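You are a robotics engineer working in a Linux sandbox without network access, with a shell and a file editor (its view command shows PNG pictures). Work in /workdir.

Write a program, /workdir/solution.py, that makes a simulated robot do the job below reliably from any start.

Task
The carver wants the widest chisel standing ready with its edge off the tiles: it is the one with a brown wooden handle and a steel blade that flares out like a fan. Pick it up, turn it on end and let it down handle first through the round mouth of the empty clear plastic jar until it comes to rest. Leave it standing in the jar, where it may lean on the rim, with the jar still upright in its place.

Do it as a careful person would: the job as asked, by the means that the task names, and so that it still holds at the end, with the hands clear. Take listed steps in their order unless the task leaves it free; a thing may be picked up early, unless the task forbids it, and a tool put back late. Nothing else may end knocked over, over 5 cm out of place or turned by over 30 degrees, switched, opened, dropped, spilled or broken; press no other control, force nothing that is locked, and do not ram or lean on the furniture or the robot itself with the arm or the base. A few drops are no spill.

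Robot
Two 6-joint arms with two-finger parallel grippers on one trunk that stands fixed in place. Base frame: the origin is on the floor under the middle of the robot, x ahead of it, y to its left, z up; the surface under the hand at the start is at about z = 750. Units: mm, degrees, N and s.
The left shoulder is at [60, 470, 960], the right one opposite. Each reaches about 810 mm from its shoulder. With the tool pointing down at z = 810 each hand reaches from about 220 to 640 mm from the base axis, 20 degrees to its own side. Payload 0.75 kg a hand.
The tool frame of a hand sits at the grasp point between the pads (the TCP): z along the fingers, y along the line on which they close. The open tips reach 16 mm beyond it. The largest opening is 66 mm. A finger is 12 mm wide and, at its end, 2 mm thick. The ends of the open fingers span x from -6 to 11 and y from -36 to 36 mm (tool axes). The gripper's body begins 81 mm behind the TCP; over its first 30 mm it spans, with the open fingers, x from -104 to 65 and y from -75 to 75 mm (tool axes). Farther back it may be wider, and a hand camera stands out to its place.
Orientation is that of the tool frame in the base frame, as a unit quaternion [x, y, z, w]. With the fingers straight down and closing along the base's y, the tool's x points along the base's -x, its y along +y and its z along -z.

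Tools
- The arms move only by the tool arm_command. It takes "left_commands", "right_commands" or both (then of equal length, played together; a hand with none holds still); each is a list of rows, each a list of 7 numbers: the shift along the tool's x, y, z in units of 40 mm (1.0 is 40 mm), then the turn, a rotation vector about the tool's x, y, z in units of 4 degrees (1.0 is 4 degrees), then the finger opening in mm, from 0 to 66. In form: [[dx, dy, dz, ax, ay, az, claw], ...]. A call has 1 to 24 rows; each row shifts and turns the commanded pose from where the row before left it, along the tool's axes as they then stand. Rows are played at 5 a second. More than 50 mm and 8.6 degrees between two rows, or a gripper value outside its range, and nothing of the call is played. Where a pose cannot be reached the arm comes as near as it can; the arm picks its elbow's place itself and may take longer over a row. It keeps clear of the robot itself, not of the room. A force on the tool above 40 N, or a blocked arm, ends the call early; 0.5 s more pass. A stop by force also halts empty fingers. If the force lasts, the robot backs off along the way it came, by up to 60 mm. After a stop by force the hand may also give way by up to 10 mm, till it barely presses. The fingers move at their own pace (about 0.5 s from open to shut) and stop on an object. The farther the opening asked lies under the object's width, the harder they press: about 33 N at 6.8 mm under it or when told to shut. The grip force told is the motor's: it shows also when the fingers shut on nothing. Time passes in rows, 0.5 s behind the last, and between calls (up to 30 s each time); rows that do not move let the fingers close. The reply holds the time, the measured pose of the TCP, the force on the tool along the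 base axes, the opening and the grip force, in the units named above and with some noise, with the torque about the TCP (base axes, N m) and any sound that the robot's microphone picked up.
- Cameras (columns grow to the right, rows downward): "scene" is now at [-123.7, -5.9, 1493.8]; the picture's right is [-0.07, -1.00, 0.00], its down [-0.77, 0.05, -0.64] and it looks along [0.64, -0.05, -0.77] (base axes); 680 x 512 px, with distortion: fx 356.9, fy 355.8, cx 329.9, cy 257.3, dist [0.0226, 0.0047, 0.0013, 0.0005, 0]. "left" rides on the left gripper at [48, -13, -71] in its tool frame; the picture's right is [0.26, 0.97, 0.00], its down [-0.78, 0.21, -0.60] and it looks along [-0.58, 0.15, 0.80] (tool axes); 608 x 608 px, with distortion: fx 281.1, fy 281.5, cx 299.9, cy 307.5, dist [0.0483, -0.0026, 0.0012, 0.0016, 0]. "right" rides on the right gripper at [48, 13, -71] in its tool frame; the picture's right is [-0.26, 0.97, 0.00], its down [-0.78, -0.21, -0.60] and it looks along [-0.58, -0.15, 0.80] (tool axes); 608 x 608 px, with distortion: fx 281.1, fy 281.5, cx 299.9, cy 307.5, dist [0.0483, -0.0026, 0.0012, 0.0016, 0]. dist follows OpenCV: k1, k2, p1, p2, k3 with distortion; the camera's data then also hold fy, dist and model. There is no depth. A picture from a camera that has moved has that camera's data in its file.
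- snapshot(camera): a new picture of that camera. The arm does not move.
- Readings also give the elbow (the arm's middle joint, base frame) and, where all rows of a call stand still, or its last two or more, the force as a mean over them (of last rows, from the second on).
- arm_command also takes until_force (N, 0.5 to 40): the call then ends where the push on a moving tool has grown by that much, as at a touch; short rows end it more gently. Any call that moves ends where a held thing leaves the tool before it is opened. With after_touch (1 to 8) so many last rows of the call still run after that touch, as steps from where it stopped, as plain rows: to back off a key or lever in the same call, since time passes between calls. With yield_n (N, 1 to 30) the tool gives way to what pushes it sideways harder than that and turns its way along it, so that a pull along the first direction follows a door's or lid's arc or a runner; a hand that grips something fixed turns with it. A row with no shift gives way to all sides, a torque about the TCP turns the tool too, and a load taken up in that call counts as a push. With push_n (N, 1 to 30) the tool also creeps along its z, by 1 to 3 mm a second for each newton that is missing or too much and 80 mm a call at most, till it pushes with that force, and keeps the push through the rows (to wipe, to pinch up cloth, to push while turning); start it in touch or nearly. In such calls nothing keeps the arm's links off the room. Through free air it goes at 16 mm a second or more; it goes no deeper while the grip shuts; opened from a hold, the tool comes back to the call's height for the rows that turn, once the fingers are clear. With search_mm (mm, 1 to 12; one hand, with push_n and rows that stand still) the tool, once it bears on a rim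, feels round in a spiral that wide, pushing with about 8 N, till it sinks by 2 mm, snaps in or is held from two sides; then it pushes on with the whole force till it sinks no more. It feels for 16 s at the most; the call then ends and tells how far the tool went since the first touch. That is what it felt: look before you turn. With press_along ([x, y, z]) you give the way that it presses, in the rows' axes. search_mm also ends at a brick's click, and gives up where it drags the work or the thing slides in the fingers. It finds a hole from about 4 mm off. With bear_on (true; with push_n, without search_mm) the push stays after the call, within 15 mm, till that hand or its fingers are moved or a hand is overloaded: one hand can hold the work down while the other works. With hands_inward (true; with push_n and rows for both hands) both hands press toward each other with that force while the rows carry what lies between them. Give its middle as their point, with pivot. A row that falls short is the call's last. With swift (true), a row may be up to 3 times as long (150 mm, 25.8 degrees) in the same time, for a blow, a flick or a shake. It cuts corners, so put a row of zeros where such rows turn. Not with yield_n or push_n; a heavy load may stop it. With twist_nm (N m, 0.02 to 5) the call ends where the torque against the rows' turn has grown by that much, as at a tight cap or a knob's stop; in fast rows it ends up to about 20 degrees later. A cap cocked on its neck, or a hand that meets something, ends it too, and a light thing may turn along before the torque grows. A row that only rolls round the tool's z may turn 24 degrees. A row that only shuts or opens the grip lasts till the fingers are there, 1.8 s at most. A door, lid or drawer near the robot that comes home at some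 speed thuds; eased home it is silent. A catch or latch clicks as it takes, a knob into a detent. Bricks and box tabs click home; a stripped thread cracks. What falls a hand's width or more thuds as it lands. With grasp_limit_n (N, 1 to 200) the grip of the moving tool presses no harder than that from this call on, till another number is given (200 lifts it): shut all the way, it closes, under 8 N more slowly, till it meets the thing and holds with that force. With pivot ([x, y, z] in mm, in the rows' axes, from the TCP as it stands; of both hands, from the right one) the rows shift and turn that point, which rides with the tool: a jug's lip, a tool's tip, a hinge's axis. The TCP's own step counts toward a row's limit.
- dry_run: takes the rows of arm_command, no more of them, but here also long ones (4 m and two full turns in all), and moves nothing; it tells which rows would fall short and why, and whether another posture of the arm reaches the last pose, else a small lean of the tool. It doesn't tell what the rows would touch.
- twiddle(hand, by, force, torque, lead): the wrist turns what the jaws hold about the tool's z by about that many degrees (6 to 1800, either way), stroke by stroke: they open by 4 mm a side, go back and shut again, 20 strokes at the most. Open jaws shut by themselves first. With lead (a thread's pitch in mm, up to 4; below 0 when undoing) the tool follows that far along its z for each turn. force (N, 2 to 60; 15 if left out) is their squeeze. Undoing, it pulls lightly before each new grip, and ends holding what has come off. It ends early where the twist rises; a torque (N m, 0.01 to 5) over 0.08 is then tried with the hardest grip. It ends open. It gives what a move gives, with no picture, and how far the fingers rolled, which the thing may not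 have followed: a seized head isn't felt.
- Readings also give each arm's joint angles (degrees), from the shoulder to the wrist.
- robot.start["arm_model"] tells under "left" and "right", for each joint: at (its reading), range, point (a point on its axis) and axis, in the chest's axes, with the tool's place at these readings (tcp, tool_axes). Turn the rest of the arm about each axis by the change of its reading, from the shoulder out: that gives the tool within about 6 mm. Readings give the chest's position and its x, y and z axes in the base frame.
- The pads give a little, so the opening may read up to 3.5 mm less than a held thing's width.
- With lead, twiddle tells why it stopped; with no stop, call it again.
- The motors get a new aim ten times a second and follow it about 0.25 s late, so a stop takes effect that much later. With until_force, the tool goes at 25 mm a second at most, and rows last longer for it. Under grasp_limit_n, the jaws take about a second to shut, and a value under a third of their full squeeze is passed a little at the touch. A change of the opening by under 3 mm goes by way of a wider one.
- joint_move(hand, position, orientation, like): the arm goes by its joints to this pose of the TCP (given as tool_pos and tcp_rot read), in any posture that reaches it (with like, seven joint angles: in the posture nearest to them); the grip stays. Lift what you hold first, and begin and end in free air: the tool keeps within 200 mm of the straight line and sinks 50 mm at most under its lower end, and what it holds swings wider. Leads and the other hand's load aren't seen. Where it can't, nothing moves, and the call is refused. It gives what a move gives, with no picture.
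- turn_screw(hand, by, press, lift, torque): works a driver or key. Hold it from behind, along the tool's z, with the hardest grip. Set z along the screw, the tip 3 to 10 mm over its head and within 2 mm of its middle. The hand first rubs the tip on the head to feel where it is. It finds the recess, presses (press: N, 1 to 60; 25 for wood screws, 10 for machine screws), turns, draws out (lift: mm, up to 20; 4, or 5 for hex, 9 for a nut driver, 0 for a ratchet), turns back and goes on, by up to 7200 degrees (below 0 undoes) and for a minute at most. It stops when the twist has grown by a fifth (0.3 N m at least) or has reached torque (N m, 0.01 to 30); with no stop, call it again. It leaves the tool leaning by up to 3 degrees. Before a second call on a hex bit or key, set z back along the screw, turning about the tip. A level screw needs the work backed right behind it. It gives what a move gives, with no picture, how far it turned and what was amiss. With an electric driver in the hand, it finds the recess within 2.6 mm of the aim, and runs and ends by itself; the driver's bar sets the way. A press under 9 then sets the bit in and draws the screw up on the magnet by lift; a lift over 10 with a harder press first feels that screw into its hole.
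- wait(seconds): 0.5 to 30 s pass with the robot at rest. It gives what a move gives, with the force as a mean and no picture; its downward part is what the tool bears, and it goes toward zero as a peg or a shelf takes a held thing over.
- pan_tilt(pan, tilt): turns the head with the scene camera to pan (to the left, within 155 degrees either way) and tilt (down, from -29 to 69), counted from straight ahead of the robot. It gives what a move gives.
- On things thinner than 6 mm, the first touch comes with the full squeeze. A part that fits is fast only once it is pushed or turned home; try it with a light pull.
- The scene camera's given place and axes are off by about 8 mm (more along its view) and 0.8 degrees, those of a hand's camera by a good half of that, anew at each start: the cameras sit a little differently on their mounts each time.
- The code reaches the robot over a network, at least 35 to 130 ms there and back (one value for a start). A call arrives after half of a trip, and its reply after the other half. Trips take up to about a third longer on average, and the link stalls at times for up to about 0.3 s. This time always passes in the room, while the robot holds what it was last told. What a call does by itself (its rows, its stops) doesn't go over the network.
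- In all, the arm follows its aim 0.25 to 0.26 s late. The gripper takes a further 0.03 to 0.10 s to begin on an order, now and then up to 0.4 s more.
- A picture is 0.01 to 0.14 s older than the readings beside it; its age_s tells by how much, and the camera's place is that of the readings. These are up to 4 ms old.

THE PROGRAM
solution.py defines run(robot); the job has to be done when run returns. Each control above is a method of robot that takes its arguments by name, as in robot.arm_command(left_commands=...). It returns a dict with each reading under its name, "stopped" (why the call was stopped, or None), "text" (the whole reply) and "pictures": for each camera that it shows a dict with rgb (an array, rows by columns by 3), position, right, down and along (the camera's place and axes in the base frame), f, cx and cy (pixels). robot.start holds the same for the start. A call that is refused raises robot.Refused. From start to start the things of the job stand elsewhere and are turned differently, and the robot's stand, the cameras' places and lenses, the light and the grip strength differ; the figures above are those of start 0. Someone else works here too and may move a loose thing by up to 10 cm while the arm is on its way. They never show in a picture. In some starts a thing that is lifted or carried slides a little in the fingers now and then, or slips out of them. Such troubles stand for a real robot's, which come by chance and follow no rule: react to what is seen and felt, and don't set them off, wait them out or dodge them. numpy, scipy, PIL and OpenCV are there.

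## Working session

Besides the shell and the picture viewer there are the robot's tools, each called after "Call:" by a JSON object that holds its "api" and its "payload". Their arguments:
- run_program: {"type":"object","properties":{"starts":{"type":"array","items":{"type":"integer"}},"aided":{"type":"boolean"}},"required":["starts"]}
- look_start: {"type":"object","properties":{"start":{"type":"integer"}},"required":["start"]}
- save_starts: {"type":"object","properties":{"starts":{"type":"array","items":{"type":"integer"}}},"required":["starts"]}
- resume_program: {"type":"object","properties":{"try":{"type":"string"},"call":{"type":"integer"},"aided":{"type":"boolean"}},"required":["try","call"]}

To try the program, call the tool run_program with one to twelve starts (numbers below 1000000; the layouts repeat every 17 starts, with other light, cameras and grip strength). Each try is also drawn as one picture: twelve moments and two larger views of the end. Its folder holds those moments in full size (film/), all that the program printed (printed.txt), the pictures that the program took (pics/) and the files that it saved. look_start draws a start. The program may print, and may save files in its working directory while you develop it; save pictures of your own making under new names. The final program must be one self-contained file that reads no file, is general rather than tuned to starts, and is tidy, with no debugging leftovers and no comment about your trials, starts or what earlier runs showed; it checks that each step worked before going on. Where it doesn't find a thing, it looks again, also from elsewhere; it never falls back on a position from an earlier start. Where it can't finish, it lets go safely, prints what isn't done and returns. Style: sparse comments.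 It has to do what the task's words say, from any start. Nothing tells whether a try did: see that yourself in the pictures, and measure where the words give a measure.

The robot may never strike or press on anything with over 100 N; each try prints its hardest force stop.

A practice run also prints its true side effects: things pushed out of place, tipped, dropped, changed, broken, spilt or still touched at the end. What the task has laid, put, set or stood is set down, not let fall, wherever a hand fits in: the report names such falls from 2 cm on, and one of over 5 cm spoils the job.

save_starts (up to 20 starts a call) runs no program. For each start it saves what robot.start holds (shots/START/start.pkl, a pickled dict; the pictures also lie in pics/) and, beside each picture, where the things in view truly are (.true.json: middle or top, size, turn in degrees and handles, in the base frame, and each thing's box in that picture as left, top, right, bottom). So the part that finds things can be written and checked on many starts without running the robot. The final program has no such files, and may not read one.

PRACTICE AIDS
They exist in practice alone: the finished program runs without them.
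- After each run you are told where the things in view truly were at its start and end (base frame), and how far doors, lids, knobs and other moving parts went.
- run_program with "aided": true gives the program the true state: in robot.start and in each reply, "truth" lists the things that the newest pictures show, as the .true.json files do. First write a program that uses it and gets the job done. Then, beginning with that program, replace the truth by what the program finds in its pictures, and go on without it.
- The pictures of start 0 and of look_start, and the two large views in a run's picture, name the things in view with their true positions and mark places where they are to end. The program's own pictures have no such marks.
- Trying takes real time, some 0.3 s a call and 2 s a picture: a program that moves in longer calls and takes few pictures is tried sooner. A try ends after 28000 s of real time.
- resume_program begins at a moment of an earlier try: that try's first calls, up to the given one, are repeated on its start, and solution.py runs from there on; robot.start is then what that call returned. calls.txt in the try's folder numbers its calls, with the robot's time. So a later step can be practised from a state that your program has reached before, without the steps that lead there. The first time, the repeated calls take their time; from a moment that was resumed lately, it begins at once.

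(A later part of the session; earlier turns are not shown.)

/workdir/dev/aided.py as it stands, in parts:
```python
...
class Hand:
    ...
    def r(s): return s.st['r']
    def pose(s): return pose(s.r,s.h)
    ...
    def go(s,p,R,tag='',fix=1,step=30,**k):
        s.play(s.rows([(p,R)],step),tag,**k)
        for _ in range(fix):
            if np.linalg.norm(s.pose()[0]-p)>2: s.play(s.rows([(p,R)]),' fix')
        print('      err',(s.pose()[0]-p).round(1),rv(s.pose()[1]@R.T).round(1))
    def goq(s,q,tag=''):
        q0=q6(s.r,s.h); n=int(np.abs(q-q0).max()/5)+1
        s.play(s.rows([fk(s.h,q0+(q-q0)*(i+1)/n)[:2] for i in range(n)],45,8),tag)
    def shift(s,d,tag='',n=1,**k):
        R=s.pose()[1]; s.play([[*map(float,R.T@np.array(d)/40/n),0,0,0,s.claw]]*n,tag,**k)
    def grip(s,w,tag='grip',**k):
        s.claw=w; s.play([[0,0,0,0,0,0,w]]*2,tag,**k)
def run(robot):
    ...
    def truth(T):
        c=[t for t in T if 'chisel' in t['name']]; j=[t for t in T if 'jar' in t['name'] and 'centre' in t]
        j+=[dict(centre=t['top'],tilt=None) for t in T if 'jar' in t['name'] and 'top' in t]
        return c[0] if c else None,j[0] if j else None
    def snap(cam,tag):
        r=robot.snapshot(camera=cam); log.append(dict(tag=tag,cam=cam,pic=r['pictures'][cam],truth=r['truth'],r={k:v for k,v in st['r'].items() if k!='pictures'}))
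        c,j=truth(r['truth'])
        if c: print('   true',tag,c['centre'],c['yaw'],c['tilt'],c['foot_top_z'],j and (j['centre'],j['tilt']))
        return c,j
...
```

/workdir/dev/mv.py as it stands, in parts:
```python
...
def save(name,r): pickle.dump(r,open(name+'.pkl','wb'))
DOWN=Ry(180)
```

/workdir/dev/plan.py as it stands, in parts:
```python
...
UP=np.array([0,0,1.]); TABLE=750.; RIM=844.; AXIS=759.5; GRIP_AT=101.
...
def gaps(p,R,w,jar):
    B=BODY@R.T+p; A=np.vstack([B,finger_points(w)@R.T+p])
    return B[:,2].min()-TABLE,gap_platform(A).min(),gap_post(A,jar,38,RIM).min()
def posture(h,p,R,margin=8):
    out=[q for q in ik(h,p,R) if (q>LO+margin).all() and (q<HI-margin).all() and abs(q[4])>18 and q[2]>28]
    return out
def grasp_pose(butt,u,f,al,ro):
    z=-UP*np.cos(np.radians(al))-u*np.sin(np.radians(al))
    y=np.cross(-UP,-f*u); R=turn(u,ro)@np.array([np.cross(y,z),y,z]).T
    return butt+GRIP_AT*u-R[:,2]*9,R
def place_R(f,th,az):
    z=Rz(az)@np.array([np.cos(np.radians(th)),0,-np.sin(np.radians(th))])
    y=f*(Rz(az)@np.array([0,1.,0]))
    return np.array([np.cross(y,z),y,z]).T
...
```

Call:
{"api": "run_program", "payload": {"starts": [0], "aided": true}}

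```text
start 0: the program ran to its end; ended at 61 s after 80 calls; force stops 1, the hardest at 40 N; side effects: none; picture: runs/005_start0/film.png
truly, at the start (base frame, mm): extra wide flat chisel middle [356.0, 253.0, 759.0], turned -6.0 degrees; plastic jar top [380.0, -18.0, 753.0], turned -90.0 degrees; plastic jar middle [380.0, -18.0, 797.0], turned -90.0 degrees; glue bottle middle [320.0, -268.0, 799.0], turned -90.0 degrees; rough prop block middle [659.0, 549.0, 772.0], turned -143.0 degrees; rough prop block middle [689.0, 386.0, 772.0], turned -149.0 degrees; marking scriber middle [506.0, 163.0, 759.0], turned 98.0 degrees; wooden mallet middle [580.0, 744.0, 768.0], turned -119.0 degrees
truly, at the end (base frame, mm): extra wide flat chisel middle [377.0, -16.0, 843.0], turned -115.0 degrees; plastic jar top [379.0, -17.0, 753.0], turned -88.0 degrees; plastic jar middle [379.0, -17.0, 797.0], turned -88.0 degrees; glue bottle middle [320.0, -268.0, 799.0], turned -90.0 degrees; marking scriber middle [506.0, 163.0, 759.0], turned 98.0 degrees; handpiece cord middle [609.0, -179.0, 753.0]; handpiece rest middle [560.0, -400.0, 765.0], turned -90.0 degrees
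truly, parts that move: collet ring turns from 0 (shut) to 60 (open) degrees: -0 at the start, -0 to -0 on the way, -0 at the end
, -2.0, 5.8] w 16.7 32.9 q [ 73.  44.  78. -71.  62. -67.] []
   true down [382.0, -16.0, 843.0] 19.0 87 [754.0, 932.0] ([380.0, -18.0, 797.0], 0)
down     l 50.0 [377.8, -14.7, 872.5] F [-0.7, 1.1, 6.8] w 16.4 32.7 q [ 74.  44.  78. -71.  62. -66.] []
   true down [383.0, -16.0, 843.0] 15.0 87 [754.0, 932.0] ([380.0, -18.0, 797.0], 0)
down     l 50.9 [378.2, -15.1, 872.4] F [-0.2, 0.0, 9.2] w 16.4 33.2 q [ 73.  45.  78. -72.  62. -66.] []
   true down [383.0, -16.0, 843.0] 11.0 87 [754.0, 932.0] ([380.0, -18.0, 797.0], 0)
down     l 51.8 [378.7, -15.5, 872.3] F [-1.3, 4.6, 11.2] w 16.4 33.2 q [ 73.  45.  78. -72.  62. -66.] []
   true down [384.0, -17.0, 843.0] 9.0 87 [754.0, 932.0] ([380.0, -18.0, 797.0], 0)
down     l 52.8 [379.2, -16.0, 872.0] F [-2.6, 8.3, 11.8] w 16.4 32.7 q [ 73.  45.  78. -72.  62. -66.] []
   true down [384.0, -17.0, 843.0] 6.0 86 [754.0, 932.0] ([380.0, -18.0, 797.0], 0)
down     l 53.7 [379.9, -16.6, 872.2] F [-3.0, 6.7, 14.4] w 16.4 33.0 q [ 74.  45.  78. -73.  62. -65.] []
   true down [385.0, -18.0, 843.0] 0.0 86 [754.0, 932.0] ([380.0, -18.0, 797.0], 0)
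down     l 54.6 [380.4, -17.1, 872.0] F [-3.6, 14.3, 15.0] w 16.4 32.9 q [ 74.  45.  78. -73.  62. -65.] []
   true down [385.0, -18.0, 843.0] -2.0 86 [754.0, 932.0] ([380.0, -18.0, 797.0], 0)
   true bottom [385.0, -18.0, 843.0] -3.0 86 [754.0, 932.0] ([380.0, -19.0, 797.0], 0)
   true bottom [385.0, -18.0, 843.0] -3.0 86 [754.0, 932.0] ([380.0, -19.0, 797.0], 0)
   true bottom [385.0, -18.0, 843.0] -3.0 86 [754.0, 932.0] ([380.0, -19.0, 797.0], 0)
grip     l 56.7 [380.3, -17.6, 872.0] F [0.8, -1.5, -1.2] w 24.6 0.1 q [ 74.  45.  78. -73.  62. -64.] []
   true open24 [379.0, -18.0, 843.0] 1.0 89 [754.0, 931.0] ([380.0, -19.0, 797.0], 0)
grip     l 58.0 [380.1, -17.4, 871.6] F [-1.8, 7.1, -0.3] w 40.5 0.0 q [ 74.  45.  78. -73.  62. -65.] []
   true open40 [379.0, -18.0, 843.0] -152.0 90 [754.0, 931.0] ([380.0, -19.0, 797.0], 0)
back     l 59.6 [336.5, -8.9, 867.5] F [12.9, -22.0, -12.7] w 40.5 0.0 q [ 78.  43.  81. -69.  66. -65.] []
   true back [375.0, -13.0, 843.0] 129.0 91 [754.0, 932.0] ([379.0, -17.0, 797.0], 0)
   true back [379.0, -17.0, 843.0] -39.0 89 [754.0, 932.0] ([379.0, -17.0, 797.0], 0)
back     l 61.2 [291.1, -11.5, 947.7] F [0.9, 1.6, -8.2] w 40.5 0.0 q [ 83.  34.  81. -64.  73. -73.] []
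   true end [377.0, -16.0, 843.0] -115.0 90 [754.0, 931.0] ([379.0, -17.0, 797.0], 0)
   true end [377.0, -16.0, 843.0] -115.0 90 [754.0, 931.0] ([379.0, -17.0, 797.0], 0)
```

```bash
cd /workdir && cat runs/005_start0/printed.txt | cut -c1-170 | head -70
```

```text
park     l 1.6 [304.0, 520.7, 1048.8] F [11.7, 0.9, 4.7] w 66.0 0.0 q [-12. -21. 113.   0.  88. -12.] []
park     r 5.6 [299.8, -519.5, 1045.3] F [11.9, -2.2, 6.8] w 65.8 0.0 q [-12. -21. 114.   1.  88. -13.] []
   true survey [356.0, 253.0, 759.0] -6.0 0 [749.0, 769.0] ([380.0, -18.0, 753.0], None)
(np.float64(7.756129460230446), 'left', -1, 30, 0, 0, array([ 73.23025791,  35.24871593,  70.98111048, -63.6764733 ,
        67.68745542, -83.57448314]))
   true park [356.0, 253.0, 759.0] -6.0 0 [749.0, 769.0] ([380.0, -18.0, 753.0], None)
over     l 14.8 [428.6, 247.8, 925.0] F [-21.8, 11.9, -3.7] w 66.0 0.0 q [  27.   37.   65.   10.  105. -159.] []
h110     l 16.0 [429.6, 244.8, 867.0] F [0.1, 1.0, 5.0] w 66.0 0.0 q [  27.   42.   69.   10.   98. -161.] []
 fix     l 16.9 [428.2, 244.0, 862.3] F [4.5, -2.0, 6.2] w 66.0 0.0 q [  27.   42.   70.   10.   97. -161.] []
      err [ 0.6 -1.5 -0.3] [-0.2  0.1 -0.2]
   true h110 [356.0, 253.0, 759.0] -6.0 0 [749.0, 769.0] ([380.0, -18.0, 797.0], 0)
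   true h110 [356.0, 253.0, 759.0] -6.0 0 [749.0, 769.0] ([380.0, -18.0, 797.0], 0)
h70      l 18.1 [405.5, 247.1, 823.5] F [9.3, -3.5, 2.6] w 66.0 0.1 q [  28.   42.   78.   11.   89. -161.] []
 fix     l 18.9 [404.7, 247.5, 821.9] F [13.5, -8.1, -0.9] w 66.0 0.0 q [  28.   42.   79.   11.   88. -162.] []
      err [-3.  -0.1 -6. ] [ 0.1  0.5 -0.1]
   true h70 [356.0, 253.0, 759.0] -6.0 0 [749.0, 769.0] ([380.0, -18.0, 797.0], 0)
h35      l 19.8 [393.2, 252.7, 799.1] F [13.9, -5.5, -2.4] w 66.0 0.0 q [  28.   42.   84.   11.   83. -162.] []
 fix     l 20.6 [390.1, 249.0, 797.4] F [12.3, -6.6, -2.0] w 66.0 0.0 q [  28.   42.   84.   11.   82. -162.] []
      err [-0.2 -0.4 -0.2] [-0.1 -0.2 -0.3]
   true h35 [356.0, 253.0, 759.0] -6.0 0 [749.0, 769.0] ([380.0, -18.0, 797.0], 0)
h12      l 22.1 [381.0, 247.9, 783.9] F [6.7, -2.8, 4.0] w 49.6 0.1 q [  29.   41.   87.   11.   79. -162.] []
      err [ 2.1 -2.7  6.2] [-0.2 -0.7  0.1]
   true h12 [356.0, 253.0, 759.0] -6.0 0 [749.0, 769.0] ([380.0, -18.0, 797.0], 0)
down     l 23.0 [381.2, 247.8, 782.7] F [0.5, 1.3, 5.6] w 49.6 0.0 q [  29.   42.   87.   11.   78. -162.] []
down     l 23.8 [381.3, 247.6, 779.3] F [1.4, 0.3, 4.4] w 49.6 0.1 q [  29.   42.   87.   11.   78. -162.] []
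down     l 24.6 [380.7, 247.3, 776.6] F [-2.4, 0.5, 5.2] w 49.6 0.0 q [  29.   42.   87.   12.   78. -162.] []
down     l 25.4 [381.1, 247.1, 774.4] F [1.7, -0.4, 5.2] w 49.6 0.0 q [  29.   42.   87.   12.   77. -162.] []
down     l 26.2 [380.8, 247.2, 771.4] F [2.1, 0.0, 5.1] w 49.6 0.1 q [  29.   43.   87.   12.   77. -162.] []
down     l 27.0 [380.6, 247.2, 770.4] F [-5.4, 4.7, 11.2] w 50.1 0.3 q [  29.   43.   87.   12.   77. -162.] []
down     l 27.8 [380.6, 247.2, 770.4] F [-6.7, 4.7, 14.5] w 50.3 1.4 q [  29.   43.   87.   12.   77. -162.] []
down     l 28.6 [380.7, 247.1, 770.3] F [-9.4, 6.0, 19.5] w 50.4 1.0 q [  29.   43.   87.   12.   77. -162.] []
   true h0 [356.0, 253.0, 759.0] -6.0 0 [749.0, 769.0] ([380.0, -18.0, 797.0], 0)
STOP stopped in row 1 (left hand): the force on the tool passed its limit at 40 N (the readings are from after the stop); the commanded pose is now the measured one
grip     l 29.6 [382.9, 255.4, 770.1] F [-1.9, -0.3, 0.3] w 16.3 33.0 q [  28.   43.   87.   11.   77. -161.] []
   true shut [357.0, 254.0, 759.0] -4.0 2 [749.0, 769.0] ([380.0, -18.0, 797.0], 0)
lift     l 31.0 [378.6, 258.9, 807.6] F [1.7, -1.1, -8.9] w 16.3 33.1 q [  28.   39.   87.   10.   83. -160.] []
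   true lift [352.0, 257.0, 798.0] -4.0 3 [785.0, 810.0] ([380.0, -18.0, 797.0], 0)
lift     l 32.6 [377.6, 259.6, 918.4] F [-0.6, 0.1, -9.2] w 16.3 32.9 q [  28.   28.   82.   10.   99. -157.] []
carry    l 36.4 [310.2, -14.5, 999.5] F [-3.5, 18.8, -0.6] w 16.3 32.6 q [ 81.  31.  76. -64.  75. -78.] []
   true near [315.0, -17.0, 971.0] 18.0 89 [882.0, 1060.0] ([380.0, -18.0, 797.0], 0)
   true near [315.0, -18.0, 971.0] 23.0 89 [882.0, 1060.0] ([380.0, -18.0, 797.0], 0)
above    l 37.9 [377.0, -20.6, 989.1] F [-7.6, 21.0, -2.4] w 16.3 32.8 q [ 74.  35.  71. -65.  68. -83.] []
 fix     l 38.7 [381.4, -19.7, 987.5] F [-5.5, 11.8, 0.7] w 16.3 33.0 q [ 73.  35.  70. -63.  67. -84.] []
      err [ 1.4 -1.7  0.5] [-0.4  0.3 -0.2]
   true above [386.0, -22.0, 958.0] 22.0 87 [869.0, 1048.0] ([380.0, -18.0, 797.0], 0)
   true above [386.0, -22.0, 958.0] 22.0 87 [869.0, 1048.0] ([380.0, -18.0, 797.0], 0)
observe  r 42.3 [283.0, -157.5, 961.2] F [1.7, 1.1, 7.5] w 65.8 0.0 q [ 55. -12. 132.  -2.  20.   1.] []
   true above [387.0, -23.0, 958.0] 24.0 87 [869.0, 1047.0] ([380.0, -18.0, 797.0], 0)
in       l 43.7 [378.4, -15.1, 932.6] F [0.6, -3.1, 4.4] w 16.3 32.3 q [ 73.  39.  76. -67.  64. -75.] []
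      err [3.8 0.1 5.3] [-0.4 -0.   0.5]
   true in [383.0, -17.0, 903.0] 25.0 88 [814.0, 992.0] ([380.0, -18.0, 797.0], 0)
   true in [383.0, -17.0, 903.0] 24.0 88 [814.0, 992.0] ([380.0, -18.0, 797.0], 0)
   true in [383.0, -17.0, 903.0] 24.0 88 [814.0, 992.0] ([380.0, -18.0, 797.0], 0)
in       l 45.5 [377.6, -13.7, 884.7] F [0.8, -4.4, 4.7] w 16.3 33.7 q [ 73.  43.  78. -70.  62. -68.] []
down     l 46.3 [377.1, -13.8, 879.5] F [-0.9, 1.5, 4.5] w 16.3 33.3 q [ 73.  44.  78. -70.  62. -68.] []
   true down [382.0, -15.0, 850.0] 16.0 87 [761.0, 939.0] ([380.0, -18.0, 797.0], 0)
down     l 47.2 [377.1, -13.8, 877.1] F [-0.7, 1.0, 5.4] w 16.3 33.1 q [ 73.  44.  78. -70.  62. -68.] []
   true down [382.0, -15.0, 847.0] 15.0 87 [758.0, 936.0] ([380.0, -18.0, 797.0], 0)
down     l 48.1 [376.9, -13.8, 873.6] F [0.0, 1.2, 4.7] w 16.3 32.5 q [ 73.  44.  78. -70.  62. -67.] []
   true down [382.0, -15.0, 844.0] 16.0 87 [755.0, 933.0] ([380.0, -18.0, 797.0], 0)
down     l 49.0 [377.3, -14.3, 872.6] F [-0.3, -2.0, 5.8] w 16.7 32.9 q [ 73.  44.  78. -71.  62. -67.] []
   true down [382.0, -16.0, 843.0] 19.0 87 [754.0, 932.0] ([380.0, -18.0, 797.0], 0)
down     l 50.0 [377.8, -14.7, 872.5] F [-0.7, 1.1, 6.8] w 16.4 32.7 q [ 74.  44.  78. -71.  62. -66.] []
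   true down [383.0, -16.0, 843.0] 15.0 87 [754.0, 932.0] ([380.0, -18.0, 797.0], 0)
down     l 50.9 [378.2, -15.1, 872.4] F [-0.2, 0.0, 9.2] w 16.4 33.2 q [ 73.  45.  78. -72.  62. -66.] []
   true down [383.0, -16.0, 843.0] 11.0 87 [754.0, 932.0] ([380.0, -18.0, 797.0], 0)
down     l 51.8 [378.7, -15.5, 872.3] F [-1.3, 4.6, 11.2] w 16.4 33.2 q [ 73.  45.  78. -72.  62. -66.] []
   true down [384.0, -17.0, 843.0] 9.0 87 [754.0, 932.0] ([380.0, -18.0, 797.0], 0)
down     l 52.8 [379.2, -16.0, 872.0] F [-2.6, 8.3, 11.8] w 16.4 32.7 q [ 73.  45.  78. -72.  62. -66.] []
   true down [384.0, -17.0, 843.0] 6.0 86 [754.0, 932.0] ([380.0, -18.0, 797.0], 0)
```

```bash
cd /workdir/dev && cat > show.py <<'EOF'
import pickle,sys,cv2,numpy as np
from PIL import Image
log=pickle.load(open(sys.argv[1]+'/log.pkl','rb'))
print([(i,e['tag'],e['cam'][0]) for i,e in enumerate(log)])
if len(sys.argv)>2:
    ids=[int(a) for a in sys.argv[2].split(',')]; W=4; S=420
    M=Image.new('RGB',(S*W,S*((len(ids)+W-1)//W)))
    for k,i in enumerate(ids):
        im=log[i]['pic']['rgb']
        if log[i]['cam']=='scene': im=im[60:360,190:490]
        im=cv2.resize(im,(S,S),interpolation=cv2.INTER_AREA); cv2.putText(im,f"{i} {log[i]['tag']} {log[i]['cam']}",(4,S-8),0,.6,(0,255,0),2)
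        M.paste(Image.fromarray(im),((k%W)*S,(k//W)*S))
    M.save('/workdir/m0.jpg',quality=90)
EOF
python3 show.py ../runs/005_start0 2,4,5,7,8,10,11,13,14,15,29,35
```

```text
[(0, 'survey', 's'), (1, 'park', 'l'), (2, 'h110', 'l'), (3, 'h110', 's'), (4, 'h70', 'l'), (5, 'h35', 'l'), (6, 'h12', 'l'), (7, 'h0', 'l'), (8, 'shut', 'l'), (9, 'lift', 'l'), (10, 'near', 'l'), (11, 'near', 's'), (12, 'above', 'l'), (13, 'above', 's'), (14, 'above', 'r'), (15, 'in', 'l'), (16, 'in', 'r'), (17, 'in', 's'), (18, 'down', 'r'), (19, 'down', 'r'), (20, 'down', 'r'), (21, 'down', 'r'), (22, 'down', 'r'), (23, 'down', 'r'), (24, 'down', 'r'), (25, 'down', 'r'), (26, 'down', 'r'), (27, 'down', 'r'), (28, 'bottom', 'l'), (29, 'bottom', 'r'), (30, 'bottom', 's'), (31, 'open24', 'r'), (32, 'open40', 'r'), (33, 'back', 'l'), (34, 'back', 'r'), (35, 'end', 'l'), (36, 'end', 's')]
```

View /workdir/m0.jpg

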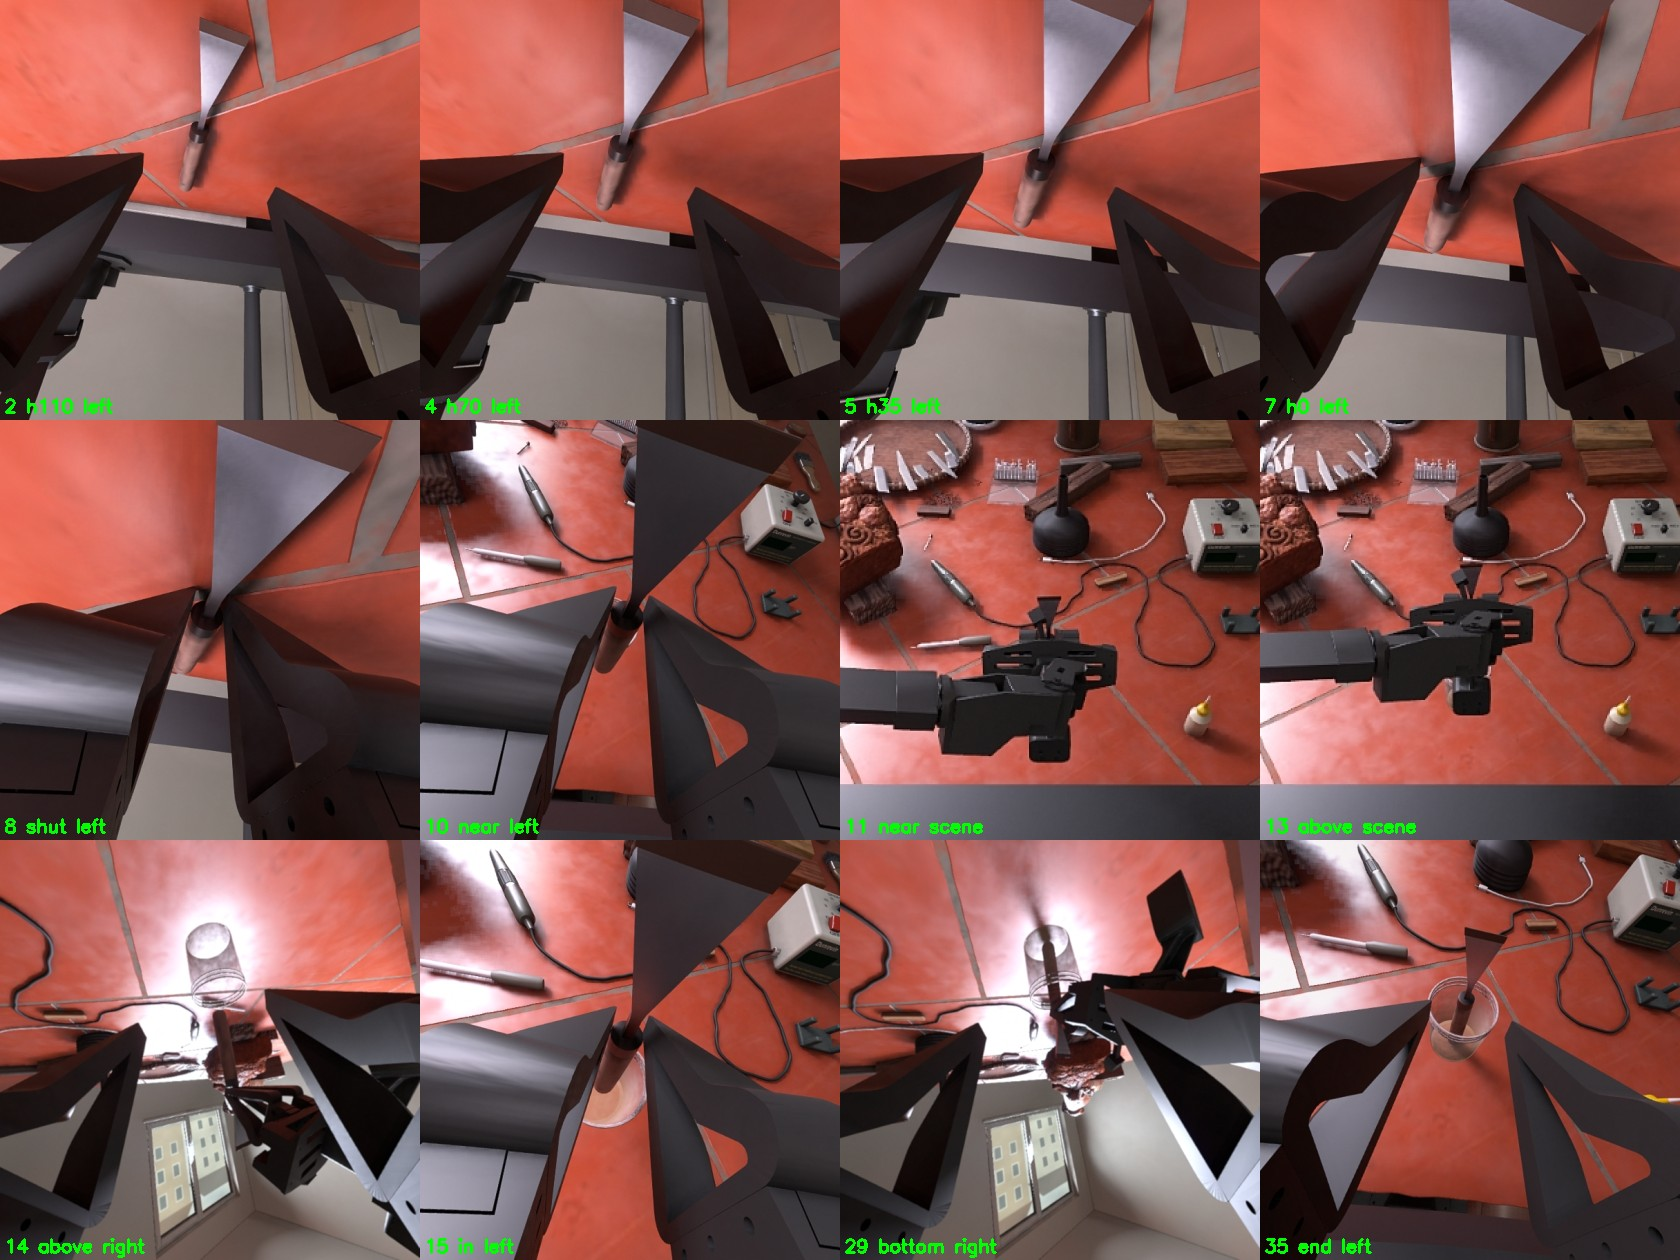

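```bash
cd /workdir/dev && python3 - <<'EOF'
s=open('aided.py').read()
i=s.index("    try:\n")
s=s[:i]+'''    def touch(A,zmin):
        still=0; moved=False
        while still<2 and A.pose()[0][2]>zmin:
            z=A.pose()[0][2]; A.shift(-UP*3,'down'); d=z-A.pose()[0][2]
            moved|=d>1; still=still+1 if d<.6 and (moved or A.r[A.h+'_force'][2]>10) else 0
            if A.r['stopped']: return
        A.shift(UP*8,'unload')
    try:
        for h in H: H[h].goq(ik(h,np.array([300,-SG[h]*520,1050.]),DOWN)[0],'park')
        st['r']=robot.pan_tilt(pan=0,tilt=55)
        c,j=snap('scene','survey')
        if c is None: c=truth(robot.start['truth'])[0]
        jar=np.array(j['centre']); u=Rz(c['yaw'])[:,0]; butt=np.array([*c['centre'][:2],AXIS])-88.5*u
        best=None
        for h,f,al,ro,sk in itertools.product(SH,(-1,),(30,25,20,15,10),(0,8,-8,15,-15),(0,6,-6)):
            p,R=grasp_pose(butt,u,f,al,ro); R=Rz(sk)@R; qs=posture(h,p,R)
            if not qs or not posture(h,p-R[:,2]*110,R) or min(gaps(p,R,45,jar))<15: continue
            if best and best[0]<(30-al)+abs(ro)+abs(sk): continue
            for az in range(-180,180,10):
                R2=place_R(f,max(al,25),az); p2=np.array([jar[0],jar[1],857.])
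                q2=[posture(h,p2+d,R2) for d in (0,UP*60,UP*135,UP*135+Rz(az)[:,0]*55)]
                if not all(q2) or min(gaps(p2,R2,45,jar)[:2])<20: continue
                for q in q2[3]:
                    if q[4]*qs[0][4]<0: continue
                    cost=(30-al)+abs(ro)+abs(sk)+np.abs(q-qs[0]).sum()/30+max(0,45-q[2])/2+max(0,45-qs[0][2])/2+max(0,35-abs(q[4]))/2
                    if best is None or cost<best[0]: best=(cost,h,f,al,ro,sk,az,q)
        print(best); _,h,f,al,ro,sk,az,q2=best; A=H[h]
        ps=np.array([330,(c['centre'][1]+jar[1])/2,1020.]); Rs=Rz(SG[h]*40)@Ry(195)
        if posture(h,ps,Rs): A.goq(posture(h,ps,Rs)[0],'scan'); snap(h,'scan')
        p,R=grasp_pose(butt,u,f,al,ro); R=Rz(sk)@R; z=R[:,2]
        A.goq(ik(h,p-z*110+UP*60,R)[0],'over'); snap(h,'over'); A.go(p-z*110,R,'h110')
        c,j=snap(h,'h110'); c2,j2=snap('scene','h110'); c=c or c2; j=j or j2
        jar=np.array(j['centre']) if j else jar; u=Rz(c['yaw'])[:,0]; butt=np.array([*c['centre'][:2],AXIS])-88.5*u
        p,R=grasp_pose(butt,u,f,al,ro); R=Rz(sk)@R; z=R[:,2]
        A.go(p-z*60,R,'h60'); snap(h,'h60')
        A.go(p-z*28,R,'h28'); snap(h,'h28')
        A.claw=50; A.go(p-z*10,R,'h10',fix=0); snap(h,'h10')
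        touch(A,p[2]-15)
        snap(h,'h0')
        A.grip(0); snap(h,'shut')
        A.shift(UP*50,'lift',3); snap(h,'lift')
        A.shift(UP*110,'lift',4)
        R2=place_R(f,max(al,25),az); p2=np.array([jar[0],jar[1],857.]); fw=Rz(az)[:,0]
        A.goq(q2,'carry'); c,j=snap(h,'fwd'); c2,j2=snap('scene','fwd')
        if A.r[h+'_grip_width']<3: print('LOST'); snap('scene','lost'); return
        jar=np.array((j or j2)['centre']); p2=np.array([jar[0],jar[1],857.])
        A.go(p2+UP*135+fw*25,R2,'fwd25'); snap(h,'fwd25')
        A.go(p2+UP*135,R2,'above'); c,j=snap(h,'above')
        if A.r[h+'_grip_width']<3: print('LOST'); snap('scene','lost'); return
        P,_=A.pose(); P=P+np.array([*(jar[:2]-c['centre'][:2]),0])
        A.go(P-UP*60,R2,'in',fix=0); c,j=snap(h,'in')
        A.shift(-UP*(c['foot_top_z'][0]-753-12),'in',4)
        touch(A,835)
        snap(h,'bottom')
        A.grip(24); A.grip(40); snap(h,'open40')
        A.shift(UP*15,'up'); A.shift(-fw*55+UP*45,'back',4); snap(h,'back')
        A.shift(-fw*40+UP*50,'back',4); snap(h,'end')
        A.claw=66; A.goq(ik(h,np.array([300,-SG[h]*520,1050.]),DOWN)[0],'park'); snap('scene','end')
    finally: save('log',log)
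'''
s=s.replace("if c: print('   true'","if c and 'centre' in c: print('   true'")
open('aided.py','w').write(s)
EOF
```

```text
(no output)
```

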